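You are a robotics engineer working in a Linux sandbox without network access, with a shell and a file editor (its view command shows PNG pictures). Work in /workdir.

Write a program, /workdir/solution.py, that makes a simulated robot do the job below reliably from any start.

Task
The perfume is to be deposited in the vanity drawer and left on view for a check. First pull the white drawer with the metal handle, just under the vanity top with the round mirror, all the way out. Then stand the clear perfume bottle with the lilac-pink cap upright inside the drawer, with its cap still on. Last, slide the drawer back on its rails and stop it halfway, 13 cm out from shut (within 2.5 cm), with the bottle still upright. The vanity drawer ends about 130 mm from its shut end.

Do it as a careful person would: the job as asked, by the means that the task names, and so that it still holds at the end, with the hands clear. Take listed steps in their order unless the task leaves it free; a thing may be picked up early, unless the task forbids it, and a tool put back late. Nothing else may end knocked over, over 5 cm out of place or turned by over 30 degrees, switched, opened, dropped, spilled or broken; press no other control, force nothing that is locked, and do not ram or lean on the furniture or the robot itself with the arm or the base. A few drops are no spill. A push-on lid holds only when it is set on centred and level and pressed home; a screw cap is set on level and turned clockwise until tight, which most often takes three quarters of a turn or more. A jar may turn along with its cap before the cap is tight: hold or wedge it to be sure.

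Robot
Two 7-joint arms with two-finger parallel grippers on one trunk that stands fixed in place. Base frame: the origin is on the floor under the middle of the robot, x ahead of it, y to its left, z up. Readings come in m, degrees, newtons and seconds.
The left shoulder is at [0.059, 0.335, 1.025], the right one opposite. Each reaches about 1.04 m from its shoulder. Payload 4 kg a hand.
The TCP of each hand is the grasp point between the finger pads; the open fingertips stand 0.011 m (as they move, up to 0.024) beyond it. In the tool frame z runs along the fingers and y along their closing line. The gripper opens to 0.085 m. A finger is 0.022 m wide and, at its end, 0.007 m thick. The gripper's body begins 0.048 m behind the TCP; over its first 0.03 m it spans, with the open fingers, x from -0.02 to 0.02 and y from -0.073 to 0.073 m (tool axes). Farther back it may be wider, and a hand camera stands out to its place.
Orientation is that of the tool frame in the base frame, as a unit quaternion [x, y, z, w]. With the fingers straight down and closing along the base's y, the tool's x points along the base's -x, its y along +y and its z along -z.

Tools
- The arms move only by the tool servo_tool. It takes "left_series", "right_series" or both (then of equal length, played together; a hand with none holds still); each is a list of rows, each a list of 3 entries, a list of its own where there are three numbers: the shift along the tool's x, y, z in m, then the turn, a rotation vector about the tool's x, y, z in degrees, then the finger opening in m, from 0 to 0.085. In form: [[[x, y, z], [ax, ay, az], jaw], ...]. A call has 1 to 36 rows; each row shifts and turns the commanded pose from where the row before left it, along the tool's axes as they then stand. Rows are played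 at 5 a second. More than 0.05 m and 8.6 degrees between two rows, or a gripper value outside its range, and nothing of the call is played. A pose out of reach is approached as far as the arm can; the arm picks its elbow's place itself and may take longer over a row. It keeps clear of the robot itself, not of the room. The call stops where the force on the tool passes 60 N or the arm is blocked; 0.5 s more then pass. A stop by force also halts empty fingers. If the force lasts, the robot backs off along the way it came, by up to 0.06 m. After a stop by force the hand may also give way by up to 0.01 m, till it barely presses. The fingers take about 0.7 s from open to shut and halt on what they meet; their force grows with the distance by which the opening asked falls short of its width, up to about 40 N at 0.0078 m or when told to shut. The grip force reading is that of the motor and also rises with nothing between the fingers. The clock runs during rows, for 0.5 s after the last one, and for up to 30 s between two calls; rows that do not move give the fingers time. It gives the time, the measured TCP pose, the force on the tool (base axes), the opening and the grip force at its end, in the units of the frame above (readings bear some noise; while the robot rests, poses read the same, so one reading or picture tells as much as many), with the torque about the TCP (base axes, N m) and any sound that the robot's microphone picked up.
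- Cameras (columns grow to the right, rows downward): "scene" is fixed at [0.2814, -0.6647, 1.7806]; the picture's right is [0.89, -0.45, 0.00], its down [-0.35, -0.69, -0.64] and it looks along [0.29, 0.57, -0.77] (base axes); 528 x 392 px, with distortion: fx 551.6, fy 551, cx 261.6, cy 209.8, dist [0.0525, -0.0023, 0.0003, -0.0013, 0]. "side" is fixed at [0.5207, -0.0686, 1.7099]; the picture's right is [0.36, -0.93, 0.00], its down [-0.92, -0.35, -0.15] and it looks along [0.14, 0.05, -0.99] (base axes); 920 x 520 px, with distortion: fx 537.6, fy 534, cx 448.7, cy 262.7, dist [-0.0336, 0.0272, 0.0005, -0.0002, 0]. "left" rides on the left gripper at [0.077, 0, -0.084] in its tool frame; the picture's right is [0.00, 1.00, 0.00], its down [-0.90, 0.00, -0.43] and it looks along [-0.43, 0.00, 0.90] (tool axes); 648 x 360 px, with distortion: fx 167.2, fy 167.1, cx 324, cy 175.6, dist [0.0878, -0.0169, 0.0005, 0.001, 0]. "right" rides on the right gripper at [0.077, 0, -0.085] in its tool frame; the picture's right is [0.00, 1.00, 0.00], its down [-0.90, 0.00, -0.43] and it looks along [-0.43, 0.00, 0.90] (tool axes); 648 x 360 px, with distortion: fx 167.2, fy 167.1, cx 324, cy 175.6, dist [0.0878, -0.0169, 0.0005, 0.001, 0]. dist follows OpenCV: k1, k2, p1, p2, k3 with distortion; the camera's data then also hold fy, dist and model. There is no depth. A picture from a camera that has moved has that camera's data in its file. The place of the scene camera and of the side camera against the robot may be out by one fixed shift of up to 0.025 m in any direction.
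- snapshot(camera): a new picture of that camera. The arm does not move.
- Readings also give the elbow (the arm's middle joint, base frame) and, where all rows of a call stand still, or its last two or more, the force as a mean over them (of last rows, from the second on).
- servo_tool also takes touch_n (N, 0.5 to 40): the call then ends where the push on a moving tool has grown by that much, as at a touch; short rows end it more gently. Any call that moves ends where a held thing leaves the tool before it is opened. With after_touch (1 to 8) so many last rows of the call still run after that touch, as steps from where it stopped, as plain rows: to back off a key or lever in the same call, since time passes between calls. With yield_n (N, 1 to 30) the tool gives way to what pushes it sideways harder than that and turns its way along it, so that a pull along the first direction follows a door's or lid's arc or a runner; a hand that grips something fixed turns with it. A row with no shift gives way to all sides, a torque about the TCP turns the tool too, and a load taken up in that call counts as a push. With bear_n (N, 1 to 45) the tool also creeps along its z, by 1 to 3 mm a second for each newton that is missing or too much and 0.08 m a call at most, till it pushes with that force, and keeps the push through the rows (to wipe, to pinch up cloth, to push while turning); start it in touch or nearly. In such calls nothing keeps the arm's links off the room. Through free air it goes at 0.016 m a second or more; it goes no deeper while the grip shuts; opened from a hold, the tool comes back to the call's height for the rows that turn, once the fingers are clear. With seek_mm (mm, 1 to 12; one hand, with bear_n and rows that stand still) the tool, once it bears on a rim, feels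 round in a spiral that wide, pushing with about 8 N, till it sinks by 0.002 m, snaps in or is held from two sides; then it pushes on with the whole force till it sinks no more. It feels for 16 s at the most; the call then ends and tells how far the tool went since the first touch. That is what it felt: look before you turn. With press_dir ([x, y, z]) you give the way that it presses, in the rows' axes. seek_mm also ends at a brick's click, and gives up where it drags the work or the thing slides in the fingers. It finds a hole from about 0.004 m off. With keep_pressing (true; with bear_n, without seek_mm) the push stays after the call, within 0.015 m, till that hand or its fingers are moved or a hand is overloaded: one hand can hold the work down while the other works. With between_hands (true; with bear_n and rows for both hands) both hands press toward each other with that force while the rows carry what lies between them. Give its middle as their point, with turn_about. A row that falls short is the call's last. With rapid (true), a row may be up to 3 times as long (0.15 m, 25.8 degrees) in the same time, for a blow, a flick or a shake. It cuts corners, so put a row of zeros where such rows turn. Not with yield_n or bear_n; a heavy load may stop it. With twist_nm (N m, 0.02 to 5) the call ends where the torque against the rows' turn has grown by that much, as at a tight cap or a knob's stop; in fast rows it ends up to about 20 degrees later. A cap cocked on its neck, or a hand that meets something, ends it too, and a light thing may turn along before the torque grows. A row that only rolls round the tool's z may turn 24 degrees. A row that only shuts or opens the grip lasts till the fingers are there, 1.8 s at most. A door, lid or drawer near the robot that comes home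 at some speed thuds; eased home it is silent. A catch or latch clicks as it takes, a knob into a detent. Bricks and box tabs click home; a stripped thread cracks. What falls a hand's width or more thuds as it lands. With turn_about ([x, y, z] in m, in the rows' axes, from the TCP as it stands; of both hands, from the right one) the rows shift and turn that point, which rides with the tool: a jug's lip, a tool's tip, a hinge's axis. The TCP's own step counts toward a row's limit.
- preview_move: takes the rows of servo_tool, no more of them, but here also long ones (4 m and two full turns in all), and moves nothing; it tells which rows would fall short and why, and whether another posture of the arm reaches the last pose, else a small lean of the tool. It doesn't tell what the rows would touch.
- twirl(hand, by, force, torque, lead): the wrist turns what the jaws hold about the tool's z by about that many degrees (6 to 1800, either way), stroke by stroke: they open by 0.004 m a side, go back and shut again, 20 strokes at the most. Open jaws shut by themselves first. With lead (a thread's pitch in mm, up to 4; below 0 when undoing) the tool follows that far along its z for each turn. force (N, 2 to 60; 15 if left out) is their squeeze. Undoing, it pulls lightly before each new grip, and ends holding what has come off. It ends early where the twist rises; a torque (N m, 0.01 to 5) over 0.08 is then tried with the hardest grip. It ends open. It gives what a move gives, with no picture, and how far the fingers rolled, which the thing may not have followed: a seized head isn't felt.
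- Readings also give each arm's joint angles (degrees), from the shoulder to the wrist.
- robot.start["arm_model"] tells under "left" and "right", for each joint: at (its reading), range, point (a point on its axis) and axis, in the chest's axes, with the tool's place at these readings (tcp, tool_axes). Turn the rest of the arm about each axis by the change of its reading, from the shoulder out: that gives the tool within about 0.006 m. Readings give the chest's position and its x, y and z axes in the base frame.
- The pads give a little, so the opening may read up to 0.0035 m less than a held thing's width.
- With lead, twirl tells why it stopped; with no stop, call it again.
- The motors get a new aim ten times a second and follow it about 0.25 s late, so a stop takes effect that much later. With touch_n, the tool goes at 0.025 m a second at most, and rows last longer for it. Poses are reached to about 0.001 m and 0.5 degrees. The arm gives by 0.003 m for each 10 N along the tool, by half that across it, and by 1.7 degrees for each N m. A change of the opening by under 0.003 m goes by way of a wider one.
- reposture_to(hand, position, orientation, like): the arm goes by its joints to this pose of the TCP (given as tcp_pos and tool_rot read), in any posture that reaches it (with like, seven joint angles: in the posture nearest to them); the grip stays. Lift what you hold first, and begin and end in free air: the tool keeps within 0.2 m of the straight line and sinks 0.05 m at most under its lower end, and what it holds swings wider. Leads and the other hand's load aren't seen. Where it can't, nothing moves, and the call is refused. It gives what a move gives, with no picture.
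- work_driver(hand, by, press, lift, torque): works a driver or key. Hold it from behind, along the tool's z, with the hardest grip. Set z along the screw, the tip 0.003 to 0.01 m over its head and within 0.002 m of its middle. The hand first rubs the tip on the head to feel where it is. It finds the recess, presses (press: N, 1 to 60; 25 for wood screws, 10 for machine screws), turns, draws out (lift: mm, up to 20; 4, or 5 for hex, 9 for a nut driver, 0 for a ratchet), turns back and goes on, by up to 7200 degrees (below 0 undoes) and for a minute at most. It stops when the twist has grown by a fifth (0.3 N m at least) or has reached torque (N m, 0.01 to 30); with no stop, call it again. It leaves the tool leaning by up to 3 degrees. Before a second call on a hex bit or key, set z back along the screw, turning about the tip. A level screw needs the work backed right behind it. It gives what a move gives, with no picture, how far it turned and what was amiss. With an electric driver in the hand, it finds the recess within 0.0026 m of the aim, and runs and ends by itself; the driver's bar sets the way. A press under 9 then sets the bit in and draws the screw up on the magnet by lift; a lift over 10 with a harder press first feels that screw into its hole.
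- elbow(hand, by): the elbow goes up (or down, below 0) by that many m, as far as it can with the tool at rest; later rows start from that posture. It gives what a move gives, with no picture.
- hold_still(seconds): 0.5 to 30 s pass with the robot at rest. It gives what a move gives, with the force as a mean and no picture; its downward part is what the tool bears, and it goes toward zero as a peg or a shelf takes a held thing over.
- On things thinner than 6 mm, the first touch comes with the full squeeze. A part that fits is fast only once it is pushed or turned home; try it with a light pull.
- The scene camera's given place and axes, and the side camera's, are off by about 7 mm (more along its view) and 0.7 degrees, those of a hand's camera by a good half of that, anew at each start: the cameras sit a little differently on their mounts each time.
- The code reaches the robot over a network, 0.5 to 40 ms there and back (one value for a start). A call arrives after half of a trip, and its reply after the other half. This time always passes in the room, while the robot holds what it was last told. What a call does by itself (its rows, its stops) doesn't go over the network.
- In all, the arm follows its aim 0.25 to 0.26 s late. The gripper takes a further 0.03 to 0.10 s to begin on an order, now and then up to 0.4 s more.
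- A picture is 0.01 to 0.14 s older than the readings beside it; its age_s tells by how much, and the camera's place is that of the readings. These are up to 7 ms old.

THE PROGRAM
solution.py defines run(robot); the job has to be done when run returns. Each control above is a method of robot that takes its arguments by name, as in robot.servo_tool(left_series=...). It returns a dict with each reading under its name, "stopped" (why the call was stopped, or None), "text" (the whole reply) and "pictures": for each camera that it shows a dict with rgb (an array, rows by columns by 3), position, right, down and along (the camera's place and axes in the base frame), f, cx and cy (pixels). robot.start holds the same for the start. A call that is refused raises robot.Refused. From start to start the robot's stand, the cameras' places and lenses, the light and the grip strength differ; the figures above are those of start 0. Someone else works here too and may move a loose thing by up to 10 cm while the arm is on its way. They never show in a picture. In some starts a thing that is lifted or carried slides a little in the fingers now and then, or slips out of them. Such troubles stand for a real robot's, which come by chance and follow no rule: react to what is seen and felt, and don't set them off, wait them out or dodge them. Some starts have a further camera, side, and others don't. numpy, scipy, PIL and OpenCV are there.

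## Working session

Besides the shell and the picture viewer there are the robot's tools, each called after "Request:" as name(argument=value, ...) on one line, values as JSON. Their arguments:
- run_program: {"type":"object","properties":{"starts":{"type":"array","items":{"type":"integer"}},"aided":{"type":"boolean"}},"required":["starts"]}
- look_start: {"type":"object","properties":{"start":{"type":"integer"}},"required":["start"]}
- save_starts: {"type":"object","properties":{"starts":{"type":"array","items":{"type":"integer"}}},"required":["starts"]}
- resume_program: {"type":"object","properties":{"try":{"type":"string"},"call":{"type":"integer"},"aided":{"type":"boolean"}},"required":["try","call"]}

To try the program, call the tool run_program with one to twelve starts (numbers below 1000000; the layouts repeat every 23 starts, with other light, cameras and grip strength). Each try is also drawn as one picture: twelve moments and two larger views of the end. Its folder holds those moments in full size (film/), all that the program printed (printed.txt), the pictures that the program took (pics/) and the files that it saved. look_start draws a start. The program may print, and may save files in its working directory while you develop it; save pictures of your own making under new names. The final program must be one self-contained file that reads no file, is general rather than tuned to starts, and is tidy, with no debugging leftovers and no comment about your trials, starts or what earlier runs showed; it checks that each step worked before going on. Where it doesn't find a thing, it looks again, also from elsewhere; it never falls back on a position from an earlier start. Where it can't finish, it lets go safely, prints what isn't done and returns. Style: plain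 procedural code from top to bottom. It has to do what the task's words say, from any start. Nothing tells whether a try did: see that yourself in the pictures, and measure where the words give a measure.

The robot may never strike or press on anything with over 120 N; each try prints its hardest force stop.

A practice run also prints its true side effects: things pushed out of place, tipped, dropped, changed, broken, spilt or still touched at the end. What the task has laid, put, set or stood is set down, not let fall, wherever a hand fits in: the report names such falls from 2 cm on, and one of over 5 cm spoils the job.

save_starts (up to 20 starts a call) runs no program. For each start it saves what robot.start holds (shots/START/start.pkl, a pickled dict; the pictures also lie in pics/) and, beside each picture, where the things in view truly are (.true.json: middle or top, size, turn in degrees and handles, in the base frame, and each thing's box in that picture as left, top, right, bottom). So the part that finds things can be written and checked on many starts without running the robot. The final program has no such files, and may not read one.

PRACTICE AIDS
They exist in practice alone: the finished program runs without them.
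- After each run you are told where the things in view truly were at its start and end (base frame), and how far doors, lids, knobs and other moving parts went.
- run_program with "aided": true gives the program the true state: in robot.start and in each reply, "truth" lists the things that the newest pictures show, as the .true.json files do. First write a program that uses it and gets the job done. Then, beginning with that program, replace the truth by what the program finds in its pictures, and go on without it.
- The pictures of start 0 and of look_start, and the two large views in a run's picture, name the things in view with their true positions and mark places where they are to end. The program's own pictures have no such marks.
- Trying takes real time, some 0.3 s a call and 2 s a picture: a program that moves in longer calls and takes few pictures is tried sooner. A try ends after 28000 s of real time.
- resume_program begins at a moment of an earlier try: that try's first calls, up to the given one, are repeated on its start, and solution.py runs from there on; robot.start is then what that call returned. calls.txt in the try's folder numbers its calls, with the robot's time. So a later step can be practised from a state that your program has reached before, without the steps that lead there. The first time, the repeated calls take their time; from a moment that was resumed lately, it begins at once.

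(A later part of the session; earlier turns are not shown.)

Request:
run_program(starts=[11,12,13,14,15,16,17,19,20,21,22,23], aided=true)

```text
start 11: the program ran to its end; ended at 93 s after 57 calls; force stops 0; side effects: none; picture: runs/010_start11/film.png
truly, at the start (base frame, m): vanity drawer middle [0.86, 0.232, 0.626], slid to 0.0 (shut 0.0, open 0.26); perfume bottle middle [0.824, 0.202, 0.788], turned -45.0 degrees; large amber bottle middle [0.547, 0.455, 0.811], turned -45.0 degrees; begun small amber bottle middle [0.598, 0.395, 0.784], turned -45.0 degrees; dropper teat middle [0.529, 0.365, 0.77], slid to -0.0 (shut 0.0, open 0.002); dropper teat middle [0.526, 0.368, 0.77], slid to -0.0 (shut 0.0, open 0.002); long dropper middle [0.572, 0.417, 0.763], turned -42.0 degrees; dropper teat middle [0.583, 0.338, 0.766], slid to -0.0 (shut 0.0, open 0.002); short dropper middle [0.607, 0.368, 0.765], turned -42.0 degrees; dropper teat middle [0.58, 0.34, 0.765], slid to -0.0 (shut 0.0, open 0.002); unused small amber bottle middle [0.655, 0.342, 0.784], turned 5.0 degrees; short dropper middle [0.656, 0.32, 0.765], turned -41.0 degrees; dropper teat middle [0.629, 0.292, 0.765], slid to -0.0 (shut 0.0, open 0.002); dropper teat middle [0.632, 0.29, 0.766], slid to -0.0 (shut 0.0, open 0.002); unused small amber bottle middle [0.706, 0.29, 0.784], turned 55.0 degrees; dropper teat middle [0.691, 0.246, 0.765], slid to -0.0 (shut 0.0, open 0.002)
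truly, at the end (base frame, m): vanity drawer middle [0.769, 0.141, 0.626], slid to 0.1291 (shut 0.0, open 0.26); perfume bottle middle [0.702, 0.093, 0.614], turned -90.0 degrees; dropper teat middle [0.693, 0.243, 0.766], slid to -0.0 (shut 0.0, open 0.002); dropper teat middle [0.691, 0.246, 0.765], slid to -0.0 (shut 0.0, open 0.002); perfume cap middle [0.702, 0.093, 0.651], turned -90.0 degrees; short dropper middle [0.72, 0.271, 0.765], turned -46.0 degrees; unused small amber bottle middle [0.706, 0.29, 0.784], turned 55.0 degrees; dropper teat middle [0.632, 0.29, 0.766], slid to -0.0 (shut 0.0, open 0.002); dropper teat middle [0.629, 0.292, 0.765], slid to -0.0 (shut 0.0, open 0.002); short dropper middle [0.656, 0.32, 0.765], turned -41.0 degrees; unused small amber bottle middle [0.655, 0.342, 0.784], turned 5.0 degrees; dropper teat middle [0.583, 0.338, 0.766], slid to -0.0 (shut 0.0, open 0.002); dropper teat middle [0.58, 0.34, 0.765], slid to -0.0 (shut 0.0, open 0.002); short dropper middle [0.607, 0.368, 0.765], turned -42.0 degrees; dropper teat middle [0.902, -0.031, 0.885], slid to -0.0 (shut 0.0, open 0.002); labelled stock bottle's dropper middle [0.903, -0.033, 0.818], turned -50.0 degrees
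truly, parts that move: vanity drawer slides from 0 (shut) to 260 (open) mm: 0 at the start, 0 to 259.9 on the way, 129.1 at the end; dropper teat slides from 0 (shut) to 2 (open) mm: -0 at the start, -0 to -0 on the way, -0 at the end
Done: the perfume stands in the drawer, which is 129 mm out.

start 12: the program ran to its end; ended at 109 s after 73 calls; force stops 0; side effects: none; picture: runs/010_start12/film.png
truly, at the start (base frame, m): vanity drawer middle [0.896, 0.126, 0.626], slid to 0.0 (shut 0.0, open 0.26); perfume bottle middle [0.859, 0.096, 0.788], turned -45.0 degrees; dropper teat middle [0.564, 0.259, 0.77], slid to -0.0 (shut 0.0, open 0.002); dropper teat middle [0.561, 0.262, 0.77], slid to -0.0 (shut 0.0, open 0.002); dropper teat middle [0.618, 0.232, 0.766], slid to -0.0 (shut 0.0, open 0.002); dropper teat middle [0.615, 0.234, 0.765], slid to -0.0 (shut 0.0, open 0.002); long dropper middle [0.607, 0.311, 0.763], turned -42.0 degrees; short dropper middle [0.643, 0.262, 0.765], turned -42.0 degrees; dropper teat middle [0.665, 0.186, 0.765], slid to -0.0 (shut 0.0, open 0.002); dropper teat middle [0.667, 0.184, 0.766], slid to -0.0 (shut 0.0, open 0.002); begun small amber bottle middle [0.633, 0.289, 0.784], turned -45.0 degrees; large amber bottle middle [0.583, 0.349, 0.811], turned -45.0 degrees; short dropper middle [0.692, 0.214, 0.765], turned -41.0 degrees; unused small amber bottle middle [0.69, 0.236, 0.784], turned 5.0 degrees; dropper teat middle [0.726, 0.14, 0.765], slid to -0.0 (shut 0.0, open 0.002); dropper teat middle [0.729, 0.137, 0.766], slid to -0.0 (shut 0.0, open 0.002)
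truly, at the end (base frame, m): vanity drawer middle [0.803, 0.034, 0.626], slid to 0.1305 (shut 0.0, open 0.26); perfume bottle middle [0.739, -0.013, 0.614], turned -89.0 degrees; vanity drawer top [0.816, 0.05, 0.581], turned -45.0 degrees; perfume cap middle [0.739, -0.013, 0.651], turned -89.0 degrees; dropper teat middle [0.729, 0.137, 0.766], slid to -0.0 (shut 0.0, open 0.002); short dropper middle [0.755, 0.165, 0.765], turned -46.0 degrees; dropper teat middle [0.667, 0.184, 0.766], slid to -0.0 (shut 0.0, open 0.002); unused small amber bottle middle [0.741, 0.184, 0.784], turned 55.0 degrees; dropper teat middle [0.937, -0.137, 0.885], slid to -0.0 (shut 0.0, open 0.002); short dropper middle [0.692, 0.214, 0.765], turned -41.0 degrees; dropper teat middle [0.94, -0.14, 0.885], slid to -0.0 (shut 0.0, open 0.002); labelled stock bottle's dropper middle [0.938, -0.139, 0.818], turned -50.0 degrees; large labelled serum bottle middle [0.938, -0.139, 0.811], turned -50.0 degrees; unused small amber bottle middle [0.69, 0.236, 0.784], turned 5.0 degrees; dropper teat middle [0.618, 0.232, 0.766], slid to -0.0 (shut 0.0, open 0.002); short dropper middle [0.643, 0.262, 0.765], turned -42.0 degrees
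truly, parts that move: vanity drawer slides from 0 (shut) to 260 (open) mm: 0 at the start, 0 to 260 on the way, 130.5 at the end; dropper teat slides from 0 (shut) to 2 (open) mm: -0 at the start, -0 to -0 on the way, -0 at the end
Done: the perfume stands in the drawer, which is 129 mm out.

start 13: the program ran to its end; ended at 118 s after 77 calls; force stops 0; side effects: none; picture: runs/010_start13/film.png
truly, at the start (base frame, m): vanity drawer middle [0.895, 0.197, 0.626], slid to 0.0 (shut 0.0, open 0.26); perfume bottle middle [0.859, 0.167, 0.788], turned -45.0 degrees; dropper teat middle [0.564, 0.33, 0.77], slid to -0.0 (shut 0.0, open 0.002); dropper teat middle [0.561, 0.333, 0.77], slid to -0.0 (shut 0.0, open 0.002); dropper teat middle [0.618, 0.303, 0.766], slid to -0.0 (shut 0.0, open 0.002); dropper teat middle [0.615, 0.305, 0.765], slid to -0.0 (shut 0.0, open 0.002); long dropper middle [0.607, 0.381, 0.763], turned -42.0 degrees; begun small amber bottle middle [0.633, 0.36, 0.784], turned -45.0 degrees; short dropper middle [0.642, 0.333, 0.765], turned -42.0 degrees; large amber bottle middle [0.583, 0.42, 0.811], turned -45.0 degrees; dropper teat middle [0.665, 0.257, 0.765], slid to -0.0 (shut 0.0, open 0.002); dropper teat middle [0.667, 0.255, 0.766], slid to -0.0 (shut 0.0, open 0.002); unused small amber bottle middle [0.69, 0.307, 0.784], turned 5.0 degrees; short dropper middle [0.692, 0.285, 0.765], turned -41.0 degrees; unused small amber bottle middle [0.741, 0.254, 0.784], turned 55.0 degrees; dropper teat middle [0.726, 0.21, 0.765], slid to -0.0 (shut 0.0, open 0.002)
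truly, at the end (base frame, m): vanity drawer middle [0.803, 0.104, 0.626], slid to 0.1309 (shut 0.0, open 0.26); perfume bottle middle [0.737, 0.058, 0.614], turned -90.0 degrees; dropper teat middle [0.728, 0.208, 0.766], slid to -0.0 (shut 0.0, open 0.002); dropper teat middle [0.726, 0.21, 0.765], slid to -0.0 (shut 0.0, open 0.002); short dropper middle [0.755, 0.236, 0.765], turned -46.0 degrees; perfume cap middle [0.737, 0.058, 0.651], turned -90.0 degrees; unused small amber bottle middle [0.741, 0.254, 0.784], turned 55.0 degrees; dropper teat middle [0.667, 0.255, 0.766], slid to -0.0 (shut 0.0, open 0.002); dropper teat middle [0.665, 0.257, 0.765], slid to -0.0 (shut 0.0, open 0.002); short dropper middle [0.692, 0.285, 0.765], turned -41.0 degrees; unused small amber bottle middle [0.69, 0.307, 0.784], turned 5.0 degrees; dropper teat middle [0.618, 0.303, 0.766], slid to -0.0 (shut 0.0, open 0.002); dropper teat middle [0.615, 0.305, 0.765], slid to -0.0 (shut 0.0, open 0.002); short dropper middle [0.642, 0.333, 0.765], turned -42.0 degrees; dropper teat middle [0.937, -0.067, 0.885], slid to -0.0 (shut 0.0, open 0.002); dropper teat middle [0.94, -0.07, 0.885], slid to -0.0 (shut 0.0, open 0.002)
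truly, parts that move: vanity drawer slides from 0 (shut) to 260 (open) mm: 0 at the start, 0 to 259.9 on the way, 130.9 at the end; dropper teat slides from 0 (shut) to 2 (open) mm: -0 at the start, -0 to -0 on the way, -0 at the end
Done: the perfume stands in the drawer, which is 130 mm out.

start 14: the program ran to its end; ended at 91 s after 57 calls; force stops 0; side effects: none; picture: runs/010_start14/film.png
truly, at the start (base frame, m): vanity drawer middle [0.86, 0.232, 0.626], slid to 0.0 (shut 0.0, open 0.26); perfume bottle middle [0.824, 0.202, 0.788], turned -45.0 degrees; dropper teat middle [0.583, 0.338, 0.766], slid to -0.0 (shut 0.0, open 0.002); dropper teat middle [0.58, 0.34, 0.765], slid to -0.0 (shut 0.0, open 0.002); begun small amber bottle middle [0.598, 0.395, 0.784], turned -45.0 degrees; short dropper middle [0.607, 0.368, 0.765], turned -42.0 degrees; dropper teat middle [0.529, 0.365, 0.77], slid to -0.0 (shut 0.0, open 0.002); unused small amber bottle middle [0.655, 0.342, 0.784], turned 5.0 degrees; dropper teat middle [0.526, 0.368, 0.77], slid to -0.0 (shut 0.0, open 0.002); dropper teat middle [0.632, 0.29, 0.766], slid to -0.0 (shut 0.0, open 0.002); dropper teat middle [0.629, 0.292, 0.765], slid to -0.0 (shut 0.0, open 0.002); short dropper middle [0.656, 0.32, 0.765], turned -41.0 degrees; long dropper middle [0.572, 0.417, 0.763], turned -42.0 degrees; large amber bottle middle [0.547, 0.455, 0.811], turned -45.0 degrees; unused small amber bottle middle [0.706, 0.29, 0.784], turned 55.0 degrees; dropper teat middle [0.691, 0.246, 0.765], slid to -0.0 (shut 0.0, open 0.002)
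truly, at the end (base frame, m): vanity drawer middle [0.767, 0.139, 0.626], slid to 0.1312 (shut 0.0, open 0.26); perfume bottle middle [0.702, 0.091, 0.614], turned -90.0 degrees; vanity drawer top [0.78, 0.156, 0.581], turned -45.0 degrees; dropper teat middle [0.693, 0.243, 0.766], slid to -0.0 (shut 0.0, open 0.002); perfume cap middle [0.702, 0.091, 0.651], turned -90.0 degrees; short dropper middle [0.72, 0.271, 0.765], turned -46.0 degrees; unused small amber bottle middle [0.706, 0.29, 0.784], turned 55.0 degrees; dropper teat middle [0.632, 0.29, 0.766], slid to -0.0 (shut 0.0, open 0.002); short dropper middle [0.656, 0.32, 0.765], turned -41.0 degrees; unused small amber bottle middle [0.655, 0.342, 0.784], turned 5.0 degrees; dropper teat middle [0.583, 0.338, 0.766], slid to -0.0 (shut 0.0, open 0.002); short dropper middle [0.607, 0.368, 0.765], turned -42.0 degrees; dropper teat middle [0.902, -0.031, 0.885], slid to -0.0 (shut 0.0, open 0.002); dropper teat middle [0.904, -0.034, 0.885], slid to -0.0 (shut 0.0, open 0.002); labelled stock bottle's dropper middle [0.903, -0.033, 0.818], turned -50.0 degrees; begun small amber bottle middle [0.598, 0.395, 0.784], turned -45.0 degrees
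truly, parts that move: vanity drawer slides from 0 (shut) to 260 (open) mm: 0 at the start, 0 to 259.9 on the way, 131.2 at the end; dropper teat slides from 0 (shut) to 2 (open) mm: -0 at the start, -0 to -0 on the way, -0 at the end
Done: the perfume stands in the drawer, which is 130 mm out.

start 15: the program ran to its end; ended at 93 s after 57 calls; force stops 0; side effects: none; picture: runs/010_start15/film.png
truly, at the start (base frame, m): vanity drawer middle [0.895, 0.197, 0.626], slid to 0.0 (shut 0.0, open 0.26); perfume bottle middle [0.859, 0.167, 0.788], turned -45.0 degrees; dropper teat middle [0.564, 0.33, 0.77], slid to -0.0 (shut 0.0, open 0.002); dropper teat middle [0.561, 0.333, 0.77], slid to -0.0 (shut 0.0, open 0.002); dropper teat middle [0.618, 0.303, 0.766], slid to -0.0 (shut 0.0, open 0.002); dropper teat middle [0.667, 0.255, 0.766], slid to -0.0 (shut 0.0, open 0.002); dropper teat middle [0.665, 0.257, 0.765], slid to -0.0 (shut 0.0, open 0.002); short dropper middle [0.642, 0.333, 0.765], turned -42.0 degrees; long dropper middle [0.607, 0.381, 0.763], turned -42.0 degrees; short dropper middle [0.692, 0.285, 0.765], turned -41.0 degrees; begun small amber bottle middle [0.633, 0.36, 0.784], turned -45.0 degrees; unused small amber bottle middle [0.69, 0.307, 0.784], turned 5.0 degrees; large amber bottle middle [0.583, 0.42, 0.811], turned -45.0 degrees; dropper teat middle [0.728, 0.208, 0.766], slid to -0.0 (shut 0.0, open 0.002); unused small amber bottle middle [0.741, 0.254, 0.784], turned 55.0 degrees; short dropper middle [0.755, 0.236, 0.765], turned -46.0 degrees
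truly, at the end (base frame, m): vanity drawer middle [0.804, 0.106, 0.626], slid to 0.129 (shut 0.0, open 0.26); perfume bottle middle [0.739, 0.06, 0.614], turned -89.0 degrees; vanity drawer top [0.817, 0.122, 0.581], turned -45.0 degrees; dropper teat middle [0.728, 0.208, 0.766], slid to -0.0 (shut 0.0, open 0.002); short dropper middle [0.755, 0.236, 0.765], turned -46.0 degrees; perfume cap middle [0.739, 0.06, 0.651], turned -89.0 degrees; unused small amber bottle middle [0.741, 0.254, 0.784], turned 55.0 degrees; dropper teat middle [0.667, 0.255, 0.766], slid to -0.0 (shut 0.0, open 0.002); short dropper middle [0.692, 0.285, 0.765], turned -41.0 degrees; unused small amber bottle middle [0.69, 0.307, 0.784], turned 5.0 degrees; short dropper middle [0.642, 0.333, 0.765], turned -42.0 degrees; dropper teat middle [0.937, -0.067, 0.885], slid to -0.0 (shut 0.0, open 0.002); dropper teat middle [0.94, -0.07, 0.885], slid to -0.0 (shut 0.0, open 0.002); labelled stock bottle's dropper middle [0.938, -0.068, 0.818], turned -50.0 degrees; begun small amber bottle middle [0.633, 0.36, 0.784], turned -45.0 degrees; large labelled serum bottle middle [0.938, -0.068, 0.811], turned -50.0 degrees
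truly, parts that move: vanity drawer slides from 0 (shut) to 260 (open) mm: 0 at the start, 0 to 259.9 on the way, 129 at the end; dropper teat slides from 0 (shut) to 2 (open) mm: -0 at the start, -0 to -0 on the way, -0 at the end
Done: the perfume stands in the drawer, which is 127 mm out.

start 16: the program ran to its end; ended at 90 s after 57 calls; force stops 0; side effects: none; picture: runs/010_start16/film.png
truly, at the start (base frame, m): vanity drawer middle [0.86, 0.232, 0.626], slid to 0.0 (shut 0.0, open 0.26); perfume bottle middle [0.824, 0.202, 0.788], turned -45.0 degrees; dropper teat middle [0.529, 0.365, 0.77], slid to -0.0 (shut 0.0, open 0.002); dropper teat middle [0.526, 0.368, 0.77], slid to -0.0 (shut 0.0, open 0.002); dropper teat middle [0.583, 0.338, 0.766], slid to -0.0 (shut 0.0, open 0.002); dropper teat middle [0.632, 0.29, 0.766], slid to -0.0 (shut 0.0, open 0.002); long dropper middle [0.572, 0.417, 0.763], turned -42.0 degrees; short dropper middle [0.607, 0.368, 0.765], turned -42.0 degrees; begun small amber bottle middle [0.598, 0.395, 0.784], turned -45.0 degrees; large amber bottle middle [0.547, 0.455, 0.811], turned -45.0 degrees; short dropper middle [0.656, 0.32, 0.765], turned -41.0 degrees; unused small amber bottle middle [0.655, 0.342, 0.784], turned 5.0 degrees; dropper teat middle [0.691, 0.246, 0.765], slid to -0.0 (shut 0.0, open 0.002); unused small amber bottle middle [0.706, 0.29, 0.784], turned 55.0 degrees; dropper teat middle [0.693, 0.243, 0.766], slid to -0.0 (shut 0.0, open 0.002); short dropper middle [0.72, 0.271, 0.765], turned -46.0 degrees
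truly, at the end (base frame, m): vanity drawer middle [0.768, 0.14, 0.626], slid to 0.1306 (shut 0.0, open 0.26); perfume bottle middle [0.706, 0.099, 0.614], turned -89.0 degrees; dropper teat middle [0.693, 0.243, 0.766], slid to -0.0 (shut 0.0, open 0.002); short dropper middle [0.72, 0.271, 0.765], turned -46.0 degrees; unused small amber bottle middle [0.706, 0.29, 0.784], turned 55.0 degrees; perfume cap middle [0.706, 0.099, 0.651], turned -89.0 degrees; dropper teat middle [0.632, 0.29, 0.766], slid to -0.0 (shut 0.0, open 0.002); short dropper middle [0.656, 0.32, 0.765], turned -41.0 degrees; unused small amber bottle middle [0.655, 0.342, 0.784], turned 5.0 degrees; dropper teat middle [0.583, 0.338, 0.766], slid to -0.0 (shut 0.0, open 0.002); short dropper middle [0.607, 0.368, 0.765], turned -42.0 degrees; dropper teat middle [0.902, -0.031, 0.885], slid to -0.0 (shut 0.0, open 0.002); dropper teat middle [0.904, -0.034, 0.885], slid to -0.0 (shut 0.0, open 0.002); begun small amber bottle middle [0.598, 0.395, 0.784], turned -45.0 degrees; labelled stock bottle's dropper middle [0.903, -0.033, 0.818], turned -50.0 degrees; dropper teat middle [0.529, 0.365, 0.77], slid to -0.0 (shut 0.0, open 0.002)
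truly, parts that move: vanity drawer slides from 0 (shut) to 260 (open) mm: 0 at the start, 0 to 259.9 on the way, 130.6 at the end; dropper teat slides from 0 (shut) to 2 (open) mm: -0 at the start, -0 to -0 on the way, -0 at the end
Done: the perfume stands in the drawer, which is 130 mm out.

start 17: the program ran to its end; ended at 93 s after 57 calls; force stops 0; side effects: none; picture: runs/010_start17/film.png
truly, at the start (base frame, m): vanity drawer middle [0.86, 0.232, 0.626], slid to 0.0 (shut 0.0, open 0.26); perfume bottle middle [0.824, 0.202, 0.788], turned -45.0 degrees; dropper teat middle [0.632, 0.29, 0.766], slid to -0.0 (shut 0.0, open 0.002); dropper teat middle [0.583, 0.338, 0.766], slid to -0.0 (shut 0.0, open 0.002); dropper teat middle [0.629, 0.292, 0.765], slid to -0.0 (shut 0.0, open 0.002); dropper teat middle [0.58, 0.34, 0.765], slid to -0.0 (shut 0.0, open 0.002); unused small amber bottle middle [0.655, 0.342, 0.784], turned 5.0 degrees; short dropper middle [0.656, 0.32, 0.765], turned -41.0 degrees; short dropper middle [0.607, 0.368, 0.765], turned -42.0 degrees; dropper teat middle [0.529, 0.365, 0.77], slid to -0.0 (shut 0.0, open 0.002); dropper teat middle [0.526, 0.368, 0.77], slid to -0.0 (shut 0.0, open 0.002); begun small amber bottle middle [0.598, 0.395, 0.784], turned -45.0 degrees; unused small amber bottle middle [0.706, 0.29, 0.784], turned 55.0 degrees; long dropper middle [0.572, 0.417, 0.763], turned -42.0 degrees; dropper teat middle [0.691, 0.246, 0.765], slid to -0.0 (shut 0.0, open 0.002); dropper teat middle [0.693, 0.243, 0.766], slid to -0.0 (shut 0.0, open 0.002)
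truly, at the end (base frame, m): vanity drawer middle [0.768, 0.14, 0.626], slid to 0.1307 (shut 0.0, open 0.26); perfume bottle middle [0.703, 0.093, 0.614], turned -90.0 degrees; vanity drawer top [0.781, 0.156, 0.581], turned -45.0 degrees; dropper teat middle [0.693, 0.243, 0.766], slid to -0.0 (shut 0.0, open 0.002); short dropper middle [0.72, 0.271, 0.765], turned -46.0 degrees; perfume cap middle [0.703, 0.093, 0.651], turned -90.0 degrees; unused small amber bottle middle [0.706, 0.29, 0.784], turned 55.0 degrees; dropper teat middle [0.632, 0.29, 0.766], slid to -0.0 (shut 0.0, open 0.002); short dropper middle [0.656, 0.32, 0.765], turned -41.0 degrees; unused small amber bottle middle [0.655, 0.342, 0.784], turned 5.0 degrees; dropper teat middle [0.583, 0.338, 0.766], slid to -0.0 (shut 0.0, open 0.002); short dropper middle [0.607, 0.368, 0.765], turned -42.0 degrees; dropper teat middle [0.902, -0.031, 0.885], slid to -0.0 (shut 0.0, open 0.002); dropper teat middle [0.904, -0.034, 0.885], slid to -0.0 (shut 0.0, open 0.002); labelled stock bottle's dropper middle [0.903, -0.033, 0.818], turned -50.0 degrees; begun small amber bottle middle [0.598, 0.395, 0.784], turned -45.0 degrees
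truly, parts that move: vanity drawer slides from 0 (shut) to 260 (open) mm: 0 at the start, 0 to 259.9 on the way, 130.7 at the end; dropper teat slides from 0 (shut) to 2 (open) mm: -0 at the start, -0 to -0 on the way, -0 at the end
Done: the perfume stands in the drawer, which is 130 mm out.

start 19: the program ran to its end; ended at 94 s after 57 calls; force stops 0; side effects: none; picture: runs/010_start19/film.png
truly, at the start (base frame, m): vanity drawer middle [0.86, 0.232, 0.626], slid to 0.0 (shut 0.0, open 0.26); perfume bottle middle [0.824, 0.202, 0.788], turned -45.0 degrees; dropper teat middle [0.529, 0.365, 0.77], slid to -0.0 (shut 0.0, open 0.002); dropper teat middle [0.526, 0.368, 0.77], slid to -0.0 (shut 0.0, open 0.002); dropper teat middle [0.583, 0.338, 0.766], slid to -0.0 (shut 0.0, open 0.002); dropper teat middle [0.58, 0.34, 0.765], slid to -0.0 (shut 0.0, open 0.002); begun small amber bottle middle [0.598, 0.395, 0.784], turned -45.0 degrees; short dropper middle [0.607, 0.368, 0.765], turned -42.0 degrees; large amber bottle middle [0.547, 0.455, 0.811], turned -45.0 degrees; long dropper middle [0.572, 0.417, 0.763], turned -42.0 degrees; unused small amber bottle middle [0.655, 0.342, 0.784], turned 5.0 degrees; dropper teat middle [0.632, 0.29, 0.766], slid to -0.0 (shut 0.0, open 0.002); dropper teat middle [0.629, 0.292, 0.765], slid to -0.0 (shut 0.0, open 0.002); short dropper middle [0.656, 0.32, 0.765], turned -41.0 degrees; unused small amber bottle middle [0.706, 0.29, 0.784], turned 55.0 degrees; dropper teat middle [0.691, 0.246, 0.765], slid to -0.0 (shut 0.0, open 0.002)
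truly, at the end (base frame, m): vanity drawer middle [0.767, 0.139, 0.626], slid to 0.1319 (shut 0.0, open 0.26); perfume bottle middle [0.703, 0.1, 0.614], turned -90.0 degrees; dropper teat middle [0.693, 0.243, 0.766], slid to -0.0 (shut 0.0, open 0.002); dropper teat middle [0.691, 0.246, 0.765], slid to -0.0 (shut 0.0, open 0.002); short dropper middle [0.72, 0.271, 0.765], turned -46.0 degrees; unused small amber bottle middle [0.706, 0.29, 0.784], turned 55.0 degrees; perfume cap middle [0.703, 0.1, 0.651], turned -90.0 degrees; dropper teat middle [0.632, 0.29, 0.766], slid to -0.0 (shut 0.0, open 0.002); dropper teat middle [0.629, 0.292, 0.765], slid to -0.0 (shut 0.0, open 0.002); short dropper middle [0.656, 0.32, 0.765], turned -41.0 degrees; unused small amber bottle middle [0.655, 0.342, 0.784], turned 5.0 degrees; dropper teat middle [0.583, 0.338, 0.766], slid to -0.0 (shut 0.0, open 0.002); short dropper middle [0.607, 0.368, 0.765], turned -42.0 degrees; dropper teat middle [0.902, -0.031, 0.885], slid to -0.0 (shut 0.0, open 0.002); begun small amber bottle middle [0.598, 0.395, 0.784], turned -45.0 degrees; dropper teat middle [0.904, -0.034, 0.885], slid to -0.0 (shut 0.0, open 0.002)
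truly, parts that move: vanity drawer slides from 0 (shut) to 260 (open) mm: 0 at the start, 0 to 259.9 on the way, 131.9 at the end; dropper teat slides from 0 (shut) to 2 (open) mm: -0 at the start, -0 to -0 on the way, -0 at the end
Done: the perfume stands in the drawer, which is 131 mm out.

start 20: the program ran to its end; ended at 116 s after 79 calls; force stops 0; side effects: none; picture: runs/010_start20/film.png
truly, at the start (base frame, m): vanity drawer middle [0.86, 0.232, 0.626], slid to 0.0 (shut 0.0, open 0.26); perfume bottle middle [0.824, 0.202, 0.788], turned -45.0 degrees; dropper teat middle [0.529, 0.365, 0.77], slid to -0.0 (shut 0.0, open 0.002); dropper teat middle [0.526, 0.368, 0.77], slid to -0.0 (shut 0.0, open 0.002); dropper teat middle [0.583, 0.338, 0.766], slid to -0.0 (shut 0.0, open 0.002); dropper teat middle [0.58, 0.34, 0.765], slid to -0.0 (shut 0.0, open 0.002); long dropper middle [0.572, 0.417, 0.763], turned -42.0 degrees; large amber bottle middle [0.547, 0.455, 0.811], turned -45.0 degrees; short dropper middle [0.607, 0.368, 0.765], turned -42.0 degrees; begun small amber bottle middle [0.598, 0.395, 0.784], turned -45.0 degrees; dropper teat middle [0.632, 0.29, 0.766], slid to -0.0 (shut 0.0, open 0.002); dropper teat middle [0.629, 0.292, 0.765], slid to -0.0 (shut 0.0, open 0.002); unused small amber bottle middle [0.655, 0.342, 0.784], turned 5.0 degrees; short dropper middle [0.656, 0.32, 0.765], turned -41.0 degrees; unused small amber bottle middle [0.706, 0.29, 0.784], turned 55.0 degrees; dropper teat middle [0.691, 0.246, 0.765], slid to -0.0 (shut 0.0, open 0.002)
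truly, at the end (base frame, m): vanity drawer middle [0.768, 0.14, 0.626], slid to 0.1308 (shut 0.0, open 0.26); perfume bottle middle [0.703, 0.093, 0.614], turned -89.0 degrees; dropper teat middle [0.693, 0.243, 0.766], slid to -0.0 (shut 0.0, open 0.002); dropper teat middle [0.691, 0.246, 0.765], slid to -0.0 (shut 0.0, open 0.002); perfume cap middle [0.703, 0.093, 0.651], turned -89.0 degrees; short dropper middle [0.72, 0.271, 0.765], turned -46.0 degrees; unused small amber bottle middle [0.706, 0.29, 0.784], turned 55.0 degrees; dropper teat middle [0.632, 0.29, 0.766], slid to -0.0 (shut 0.0, open 0.002); dropper teat middle [0.629, 0.292, 0.765], slid to -0.0 (shut 0.0, open 0.002); short dropper middle [0.656, 0.32, 0.765], turned -41.0 degrees; unused small amber bottle middle [0.655, 0.342, 0.784], turned 5.0 degrees; dropper teat middle [0.583, 0.338, 0.766], slid to -0.0 (shut 0.0, open 0.002); dropper teat middle [0.58, 0.34, 0.765], slid to -0.0 (shut 0.0, open 0.002); short dropper middle [0.607, 0.368, 0.765], turned -42.0 degrees; dropper teat middle [0.902, -0.031, 0.885], slid to -0.0 (shut 0.0, open 0.002); dropper teat middle [0.904, -0.034, 0.885], slid to -0.0 (shut 0.0, open 0.002)
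truly, parts that move: vanity drawer slides from 0 (shut) to 260 (open) mm: 0 at the start, 0 to 260 on the way, 130.8 at the end; dropper teat slides from 0 (shut) to 2 (open) mm: -0 at the start, -0 to -0 on the way, -0 at the end
Done: the perfume stands in the drawer, which is 130 mm out.

start 21: the program ran to its end; ended at 93 s after 57 calls; force stops 0; side effects: none; picture: runs/010_start21/film.png
truly, at the start (base frame, m): vanity drawer middle [0.86, 0.232, 0.626], slid to 0.0 (shut 0.0, open 0.26); perfume bottle middle [0.824, 0.202, 0.788], turned -45.0 degrees; dropper teat middle [0.583, 0.338, 0.766], slid to -0.0 (shut 0.0, open 0.002); dropper teat middle [0.529, 0.365, 0.77], slid to -0.0 (shut 0.0, open 0.002); dropper teat middle [0.58, 0.34, 0.765], slid to -0.0 (shut 0.0, open 0.002); dropper teat middle [0.526, 0.368, 0.77], slid to -0.0 (shut 0.0, open 0.002); short dropper middle [0.607, 0.368, 0.765], turned -42.0 degrees; begun small amber bottle middle [0.598, 0.395, 0.784], turned -45.0 degrees; dropper teat middle [0.632, 0.29, 0.766], slid to -0.0 (shut 0.0, open 0.002); dropper teat middle [0.629, 0.292, 0.765], slid to -0.0 (shut 0.0, open 0.002); long dropper middle [0.572, 0.417, 0.763], turned -42.0 degrees; unused small amber bottle middle [0.655, 0.342, 0.784], turned 5.0 degrees; short dropper middle [0.656, 0.32, 0.765], turned -41.0 degrees; large amber bottle middle [0.547, 0.455, 0.811], turned -45.0 degrees; unused small amber bottle middle [0.706, 0.29, 0.784], turned 55.0 degrees; dropper teat middle [0.691, 0.246, 0.765], slid to -0.0 (shut 0.0, open 0.002)
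truly, at the end (base frame, m): vanity drawer middle [0.768, 0.14, 0.626], slid to 0.1305 (shut 0.0, open 0.26); perfume bottle middle [0.703, 0.093, 0.614], turned -90.0 degrees; dropper teat middle [0.693, 0.243, 0.766], slid to -0.0 (shut 0.0, open 0.002); dropper teat middle [0.691, 0.246, 0.765], slid to -0.0 (shut 0.0, open 0.002); short dropper middle [0.72, 0.271, 0.765], turned -46.0 degrees; perfume cap middle [0.703, 0.093, 0.651], turned -90.0 degrees; unused small amber bottle middle [0.706, 0.29, 0.784], turned 55.0 degrees; dropper teat middle [0.632, 0.29, 0.766], slid to -0.0 (shut 0.0, open 0.002); short dropper middle [0.656, 0.32, 0.765], turned -41.0 degrees; unused small amber bottle middle [0.655, 0.342, 0.784], turned 5.0 degrees; dropper teat middle [0.902, -0.031, 0.885], slid to -0.0 (shut 0.0, open 0.002); dropper teat middle [0.904, -0.034, 0.885], slid to -0.0 (shut 0.0, open 0.002); labelled stock bottle's dropper middle [0.903, -0.033, 0.818], turned -50.0 degrees; large labelled serum bottle middle [0.903, -0.033, 0.811], turned -50.0 degrees; pen cap middle [1.021, 0.229, 0.925], turned -41.0 degrees; hoop earring middle [0.985, 0.273, 0.757], turned 155.0 degrees
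truly, parts that move: vanity drawer slides from 0 (shut) to 260 (open) mm: 0 at the start, 0 to 259.9 on the way, 130.5 at the end; dropper teat slides from 0 (shut) to 2 (open) mm: -0 at the start, -0 to -0 on the way, -0 at the end
Done: the perfume stands in the drawer, which is 129 mm out.

start 22: the program ran to its end; ended at 98 s after 65 calls; force stops 0; side effects: none; picture: runs/010_start22/film.png
truly, at the start (base frame, m): vanity drawer middle [0.86, 0.232, 0.626], slid to 0.0 (shut 0.0, open 0.26); perfume bottle middle [0.824, 0.202, 0.788], turned -45.0 degrees; dropper teat middle [0.583, 0.338, 0.766], slid to -0.0 (shut 0.0, open 0.002); dropper teat middle [0.529, 0.365, 0.77], slid to -0.0 (shut 0.0, open 0.002); dropper teat middle [0.632, 0.29, 0.766], slid to -0.0 (shut 0.0, open 0.002); dropper teat middle [0.526, 0.368, 0.77], slid to -0.0 (shut 0.0, open 0.002); dropper teat middle [0.629, 0.292, 0.765], slid to -0.0 (shut 0.0, open 0.002); dropper teat middle [0.58, 0.34, 0.765], slid to -0.0 (shut 0.0, open 0.002); short dropper middle [0.607, 0.368, 0.765], turned -42.0 degrees; short dropper middle [0.656, 0.32, 0.765], turned -41.0 degrees; unused small amber bottle middle [0.655, 0.342, 0.784], turned 5.0 degrees; long dropper middle [0.572, 0.417, 0.763], turned -42.0 degrees; begun small amber bottle middle [0.598, 0.395, 0.784], turned -45.0 degrees; dropper teat middle [0.693, 0.243, 0.766], slid to -0.0 (shut 0.0, open 0.002); dropper teat middle [0.691, 0.246, 0.765], slid to -0.0 (shut 0.0, open 0.002); unused small amber bottle middle [0.706, 0.29, 0.784], turned 55.0 degrees
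truly, at the end (base frame, m): vanity drawer middle [0.768, 0.14, 0.626], slid to 0.1306 (shut 0.0, open 0.26); perfume bottle middle [0.702, 0.094, 0.614], turned -91.0 degrees; dropper teat middle [0.693, 0.243, 0.766], slid to -0.0 (shut 0.0, open 0.002); dropper teat middle [0.691, 0.246, 0.765], slid to -0.0 (shut 0.0, open 0.002); short dropper middle [0.72, 0.271, 0.765], turned -46.0 degrees; perfume cap middle [0.702, 0.094, 0.651], turned -91.0 degrees; unused small amber bottle middle [0.706, 0.29, 0.784], turned 55.0 degrees; dropper teat middle [0.632, 0.29, 0.766], slid to -0.0 (shut 0.0, open 0.002); dropper teat middle [0.629, 0.292, 0.765], slid to -0.0 (shut 0.0, open 0.002); short dropper middle [0.656, 0.32, 0.765], turned -41.0 degrees; unused small amber bottle middle [0.655, 0.342, 0.784], turned 5.0 degrees; dropper teat middle [0.583, 0.338, 0.766], slid to -0.0 (shut 0.0, open 0.002); dropper teat middle [0.58, 0.34, 0.765], slid to -0.0 (shut 0.0, open 0.002); short dropper middle [0.607, 0.368, 0.765], turned -42.0 degrees; dropper teat middle [0.902, -0.031, 0.885], slid to -0.0 (shut 0.0, open 0.002); labelled stock bottle's dropper middle [0.903, -0.033, 0.818], turned -50.0 degrees
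truly, parts that move: vanity drawer slides from 0 (shut) to 260 (open) mm: 0 at the start, 0 to 260 on the way, 130.6 at the end; dropper teat slides from 0 (shut) to 2 (open) mm: -0 at the start, -0 to -0 on the way, -0 at the end
Done: the perfume stands in the drawer, which is 129 mm out.

start 23: the program ran to its end; ended at 93 s after 57 calls; force stops 0; side effects: none; picture: runs/010_start23/film.png
truly, at the start (base frame, m): vanity drawer middle [0.896, 0.126, 0.626], slid to 0.0 (shut 0.0, open 0.26); perfume bottle middle [0.859, 0.096, 0.788], turned -45.0 degrees; dropper teat middle [0.564, 0.259, 0.77], slid to -0.0 (shut 0.0, open 0.002); dropper teat middle [0.561, 0.262, 0.77], slid to -0.0 (shut 0.0, open 0.002); begun small amber bottle middle [0.633, 0.289, 0.784], turned -45.0 degrees; dropper teat middle [0.618, 0.232, 0.766], slid to -0.0 (shut 0.0, open 0.002); large amber bottle middle [0.583, 0.349, 0.811], turned -45.0 degrees; dropper teat middle [0.615, 0.234, 0.765], slid to -0.0 (shut 0.0, open 0.002); long dropper middle [0.607, 0.311, 0.763], turned -42.0 degrees; short dropper middle [0.643, 0.262, 0.765], turned -42.0 degrees; unused small amber bottle middle [0.69, 0.236, 0.784], turned 5.0 degrees; dropper teat middle [0.665, 0.186, 0.765], slid to -0.0 (shut 0.0, open 0.002); dropper teat middle [0.667, 0.184, 0.766], slid to -0.0 (shut 0.0, open 0.002); short dropper middle [0.692, 0.214, 0.765], turned -41.0 degrees; unused small amber bottle middle [0.741, 0.184, 0.784], turned 55.0 degrees; dropper teat middle [0.726, 0.14, 0.765], slid to -0.0 (shut 0.0, open 0.002)
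truly, at the end (base frame, m): vanity drawer middle [0.803, 0.033, 0.626], slid to 0.1314 (shut 0.0, open 0.26); perfume bottle middle [0.739, -0.012, 0.614], turned -90.0 degrees; vanity drawer top [0.816, 0.05, 0.581], turned -45.0 degrees; dropper teat middle [0.729, 0.137, 0.766], slid to -0.0 (shut 0.0, open 0.002); short dropper middle [0.755, 0.165, 0.765], turned -46.0 degrees; perfume cap middle [0.739, -0.012, 0.651], turned -90.0 degrees; unused small amber bottle middle [0.741, 0.184, 0.784], turned 55.0 degrees; dropper teat middle [0.667, 0.184, 0.766], slid to -0.0 (shut 0.0, open 0.002); short dropper middle [0.692, 0.214, 0.765], turned -41.0 degrees; unused small amber bottle middle [0.69, 0.236, 0.784], turned 5.0 degrees; dropper teat middle [0.618, 0.232, 0.766], slid to -0.0 (shut 0.0, open 0.002); short dropper middle [0.643, 0.262, 0.765], turned -42.0 degrees; dropper teat middle [0.937, -0.137, 0.885], slid to -0.0 (shut 0.0, open 0.002); dropper teat middle [0.94, -0.14, 0.885], slid to -0.0 (shut 0.0, open 0.002); labelled stock bottle's dropper middle [0.938, -0.139, 0.818], turned -50.0 degrees; begun small amber bottle middle [0.633, 0.289, 0.784], turned -45.0 degrees
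truly, parts that move: vanity drawer slides from 0 (shut) to 260 (open) mm: 0 at the start, 0 to 260 on the way, 131.4 at the end; dropper teat slides from 0 (shut) to 2 (open) mm: -0 at the start, -0 to -0 on the way, -0 at the end
Done: the perfume stands in the drawer, which is 131 mm out.
```

```bash
cd /workdir && cat > dev/ev.py <<'E'
import sys,re
# compact view of the bottle phase of a log
for run in sys.argv[1:]:
    L=open(f'/workdir/runs/{run}/log.txt').read().replace(', ',',').split('\n'); print('==',run)
    i=max(k for k,l in enumerate(L) if 'pull_drawer' in l); last=''
    for l in L[i+1:]:
        if 'slide_drawer' in l: break
        m=re.match(r"(\d+) snap .*'bottle \[(.*?)\] y(\S+) t(\d+)",l)
        if m:
            t=f'[{m[2]}]y{m[3]}t{m[4]}'
            if t!=last: print(' truth',t,end='')
            last=t; continue
        m=re.match(r"(\d+) t\S+ l (\w+)\S* p(\S+) F\S+ T\S+ o(\S+) g\S+ ?(.*)",l)
        if m:
            if m[2]!='find_bottle': print(f'\n{m[1]} {m[2][:8]} {m[3]} o{m[4]} {m[5][25:60]}',end='')
        elif l.startswith('> held') or 'None' in l or 'False' in l: print(' ',re.sub(r'(\.\d{3})\d',r'\1',l[2:]),end='')
    print()
E
python dev/ev.py 010_start12 010_start13 010_start20 | cut -c1-200; grep -v "^> \(mount\|draw\)" runs/010_start22/log.txt | sed -n 5,26p | cut -c1-130
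```

```text
== 010_start12
 truth [0.859,0.096,0.788]y-45.0t0
28 grip_bot [0.8239,0.1303,0.8952] o0.0851 
30 grip_bot [0.8614,0.0959,0.7935] o0.0851 
32 grip_bot [0.8607,0.0964,0.7947] o0.0851 
33 set_jaw [0.8607,0.0964,0.7945] o0.0263 
34 move_bot [0.8603,0.0971,0.8247] o0.0263  truth [0.86,0.098,0.818]y-44.0t0  held_bottle [[0.860,0.099,0.789],[0.023,-0.039,0.998]]
36 carry [0.7955,0.0462,0.8215] o0.0263  truth [0.795,0.047,0.815]y-44.0t0  held_bottle [[0.796,0.048,0.785],[0.008,-0.032,0.999]]
38 carry [0.6462,-0.1052,0.8215] o0.0263  truth [0.646,-0.104,0.815]y-90.0t0  held_bottle [[0.646,-0.101,0.785],[-0.003,-0.048,0.998]]
40 move_bot [0.6481,-0.1052,0.7071] o0.0263  truth [0.648,-0.104,0.701]y-89.0t0  held_bottle [[0.648,-0.101,0.670],[0.001,-0.047,0.998]]
42 set_down [0.648,-0.1055,0.6206] o0.0263 and): the force on the tool changed truth [0.648,-0.105,0.614]y-89.0t0  held_bottle [[0.647,-0.103,0.583],[0.005,-0.034,0.999]]  set_down None
44 set_jaw [0.6479,-0.1054,0.6205] o0.0429 
45 release_ [0.6471,-0.1048,0.7014] o0.0429 
46 release_ [0.6476,-0.1055,0.8347] o0.0429   match_cap None  match_cap None  match_cap None  match_cap None  match_cap None
== 010_start13
 truth [0.859,0.167,0.788]y-45.0t0
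28 grip_bot [0.8221,0.1994,0.8948] o0.0849 
30 grip_bot [0.8601,0.1633,0.7897] o0.0849 
32 grip_bot [0.8603,0.1668,0.7938] o0.0849 
33 set_jaw [0.8597,0.1668,0.7926] o0.0266 
34 move_bot [0.8592,0.1673,0.8237] o0.0266  truth [0.859,0.168,0.797]y-45.0t2  held_bottle [[0.858,0.165,0.766],[0.011,0.023,0.999]]  well_held False
36 carry [0.8593,0.1673,0.8241] o0.0266   held_bottle [[0.859,0.167,0.767],[0.000,-0.006,1.0]]  held_bottle [[0.858,0.167,0.767],[0.009,0.002,1.0]]
39 set_down [0.8598,0.1673,0.8155] o0.0266 nd): the force on the tool changed  truth [0.859,0.168,0.788]y-45.0t2  held_bottle [[0.859,0.166,0.759],[0.014,0.002,0.999]]  set_down None  put_on_vanity No
41 set_jaw [0.8596,0.1665,0.8158] o0.0421 
42 release_ [0.8587,0.1681,0.8963] o0.0421 
43 release_ [0.8594,0.1657,0.8968] o0.0421  truth [0.86,0.167,0.788]y-45.0t0
48 grip_bot [0.824,0.2012,0.894] o0.0854 
50 grip_bot [0.8622,0.1651,0.7927] o0.0854 
52 grip_bot [0.8589,0.1672,0.792] o0.0854 
53 set_jaw [0.8589,0.1672,0.7921] o0.0265 
54 move_bot [0.8589,0.1664,0.8221] o0.0265  truth [0.859,0.166,0.818]y-45.0t0  held_bottle [[0.861,0.167,0.788],[-0.001,-0.040,0.999]]
56 carry [0.7933,0.12,0.8177] o0.0265  truth [0.794,0.119,0.814]y-45.0t0  held_bottle [[0.794,0.118,0.782],[0.004,-0.007,1.0]]
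58 carry [0.6468,-0.0341,0.8194] o0.0265  truth [0.647,-0.035,0.816]y-90.0t0  held_bottle [[0.645,-0.034,0.785],[0.016,-0.027,0.999]]
60 move_bot [0.6476,-0.0327,0.7092] o0.0265  truth [0.648,-0.033,0.705]y-90.0t0  held_bottle [[0.646,-0.033,0.674],[0.012,-0.029,0.999]]
62 set_down [0.6463,-0.0325,0.6179] o0.0265 and): the force on the tool changed truth [0.646,-0.033,0.614]y-90.0t0  held_bottle [[0.645,-0.033,0.582],[0.000,-0.016,0.999]]  set_down None
64 set_jaw [0.6463,-0.0325,0.6179] o0.0428 
65 release_ [0.6476,-0.0322,0.6961] o0.0424 
66 release_ [0.6456,-0.0356,0.836] o0.0424 
== 010_start20
 truth [0.824,0.202,0.788]y-45.0t0
28 grip_bot [0.7888,0.2364,0.8948] o0.0852 
30 grip_bot [0.8242,0.2017,0.7933] o0.0852 
32 grip_bot [0.824,0.2015,0.793] o0.0852 
33 set_jaw [0.8239,0.2014,0.7929] o0.0263 
34 move_bot [0.8231,0.2016,0.8232] o0.0271  truth [0.823,0.202,0.811]y-45.0t1  held_bottle [[0.823,0.202,0.784],[0.001,-0.025,0.999]]
36 carry [0.7604,0.1524,0.8255] o0.0274  truth [0.762,0.151,0.788]y-43.0t0  held_bottle [[0.759,0.151,0.755],[0.037,-0.013,0.999]]  well_held False
38 carry [0.7619,0.1522,0.8296] o0.0274  truth [0.763,0.151,0.792]y-43.0t0  held_bottle [[0.758,0.151,0.760],[0.057,-0.013,0.998]]  held_bottle [[0.757,0.150,0.760],[0.070,0.002,0.997]]
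41 set_down [0.7616,0.152,0.8253] o0.0274 nd): the force on the tool changed  truth [0.763,0.151,0.788]y-43.0t0  held_bottle [[0.759,0.152,0.755],[0.048,-0.023,0.998]]  set_down None  put_on_vanity No
43 set_jaw [0.7609,0.1522,0.825] o0.0427 
44 release_ [0.7611,0.1525,0.9048] o0.0427 
45 release_ [0.7609,0.1524,0.9046] o0.0427  truth [0.762,0.151,0.788]y-43.0t0
50 grip_bot [0.7271,0.1857,0.8947] o0.0851 
52 grip_bot [0.7619,0.1508,0.7918] o0.0851 
54 grip_bot [0.763,0.1501,0.7937] o0.0851 
55 set_jaw [0.7628,0.1506,0.7939] o0.0266 
56 move_bot [0.762,0.1507,0.8236] o0.0266  truth [0.761,0.151,0.818]y-43.0t0  held_bottle [[0.760,0.150,0.786],[0.021,-0.002,0.999]]
58 carry [0.7627,0.1536,0.8223] o0.0266  truth [0.762,0.154,0.816]y-43.0t0  held_bottle [[0.761,0.154,0.784],[0.009,-0.008,0.999]]
60 carry [0.6103,0.0015,0.8229] o0.0266  truth [0.61,0.002,0.817]y-88.0t0  held_bottle [[0.608,0.003,0.785],[0.025,-0.024,0.999]]
62 move_bot [0.6113,0.0011,0.7064] o0.0266  truth [0.611,0.002,0.7]y-89.0t0  held_bottle [[0.611,0.002,0.669],[-0.002,-0.019,0.999]]
64 set_down [0.6116,0.0004,0.6199] o0.0266 and): the force on the tool changed truth [0.612,0.001,0.614]y-89.0t0  held_bottle [[0.612,0.002,0.582],[-0.019,-0.019,0.999]]  set_down None
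66 set_jaw [0.6111,0.0004,0.6198] o0.0419 
67 release_ [0.6105,0.0005,0.6995] o0.0419 
68 release_ [0.6102,0.0011,0.8342] o0.0419  truth [0.611,0.001,0.614]y-89.0t0
5 snap left calibrated_views/survey ['bottle [0.824, 0.202, 0.788] y-45.0 t0', 'cap [0.824, 0.202, 0.825] y-45.0 t0']
6 t12.6 l calibrated_views/survey p[0.5819, -0.0002, 1.0036] F[1.1, 0.2, 0.0] T[0.02, 0.02, -0.01] o0.085 g0.1 
7 snap left calibrated_views/survey ['bottle [0.824, 0.202, 0.788] y-45.0 t0', 'cap [0.824, 0.202, 0.825] y-45.0 t0']
> match_cap [[0.8251, 0.2008, 0.8251], [-0.0, -0.0, 1.0]]
> find_corner {'corner': [0.7614, 0.083, 0.7556], 'degrees': -44}
8 t17.2 l calibrated_views/survey p[0.7403, 0.1086, 0.9333] F[-0.3, 0.4, -0.9] T[0.0, 0.02, -0.01] o0.085 g0.1 
9 snap left calibrated_views/survey ['bottle [0.824, 0.202, 0.788] y-45.0 t0', 'cap [0.824, 0.202, 0.825] y-45.0 t0']
> match_cap [[0.8244, 0.2008, 0.8253], [-0.0001, -0.0, 1.0]]
> refine_corner {'corner': [0.7615, 0.0831, 0.7558], 'degrees': -44.1707}
10 t21.2 r take_handle p[0.493, -0.0019, 0.8605] F[-0.4, -0.6, 0.1] T[-0.02, 0.02, 0.0] o0.085 g0.1 
11 t22.5 r set_jaw/take_handle/<module> p[0.4933, -0.0009, 0.8602] F[-0.7, 0.1, 0.4] T[0.02, 0.0, -0.03] o0.085 g0.1 
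12 t24.0 r calibrated_views/take_handle p[0.6011, 0.0709, 0.7308] F[-0.5, -0.5, -0.3] T[0.02, -0.01, -0.04] o0.085 g0.1 
13 snap right calibrated_views/take_handle ['bottle [0.824, 0.202, 0.788] y-45.0 t0', 'cap [0.824, 0.202, 0.825] y-45.0 t0']
14 t25.2 r calibrated_views/take_handle p[0.6362, 0.0776, 0.6207] F[-0.6, 0.2, -0.3] T[0.0, -0.02, 0.0] o0.085 g0.0 
15 snap right calibrated_views/take_handle ['bottle [0.824, 0.202, 0.788] y-45.0 t0', 'cap [0.824, 0.202, 0.825] y-45.0 t0']
16 t26.3 r calibrated_views/take_handle p[0.667, 0.093, 0.6715] F[-0.1, 0.2, -0.3] T[0.01, -0.03, -0.03] o0.085 g0.0 
17 snap right calibrated_views/take_handle ['bottle [0.824, 0.202, 0.788] y-45.0 t0', 'cap [0.824, 0.202, 0.825] y-45.0 t0']
> find_handle [0.7498, 0.1084, 0.6548]
18 t29.1 r take_handle p[0.699, 0.1015, 0.6666] F[-0.7, -0.3, 1.2] T[0.0, 0.0, -0.03] o0.0402 g0.1 
19 t31.3 r take_handle/<module> p[0.7267, 0.1149, 0.6585] F[0.6, -1.1, -0.6] T[-0.02, -0.02, 0.04] o0.0403 g0.1 stopped in row 8 (
20 t32.2 r take_handle/<module> p[0.7218, 0.1131, 0.661] F[0.4, 0.6, 0.3] T[0.02, -0.01, 0.01] o0.0403 g0.1 
21 t33.9 r set_jaw/take_handle/<module> p[0.7199, 0.1121, 0.6577] F[-1.5, 0.1, -2.0] T[-0.53, -0.31, 0.46] o0.0108 g41.7 
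```

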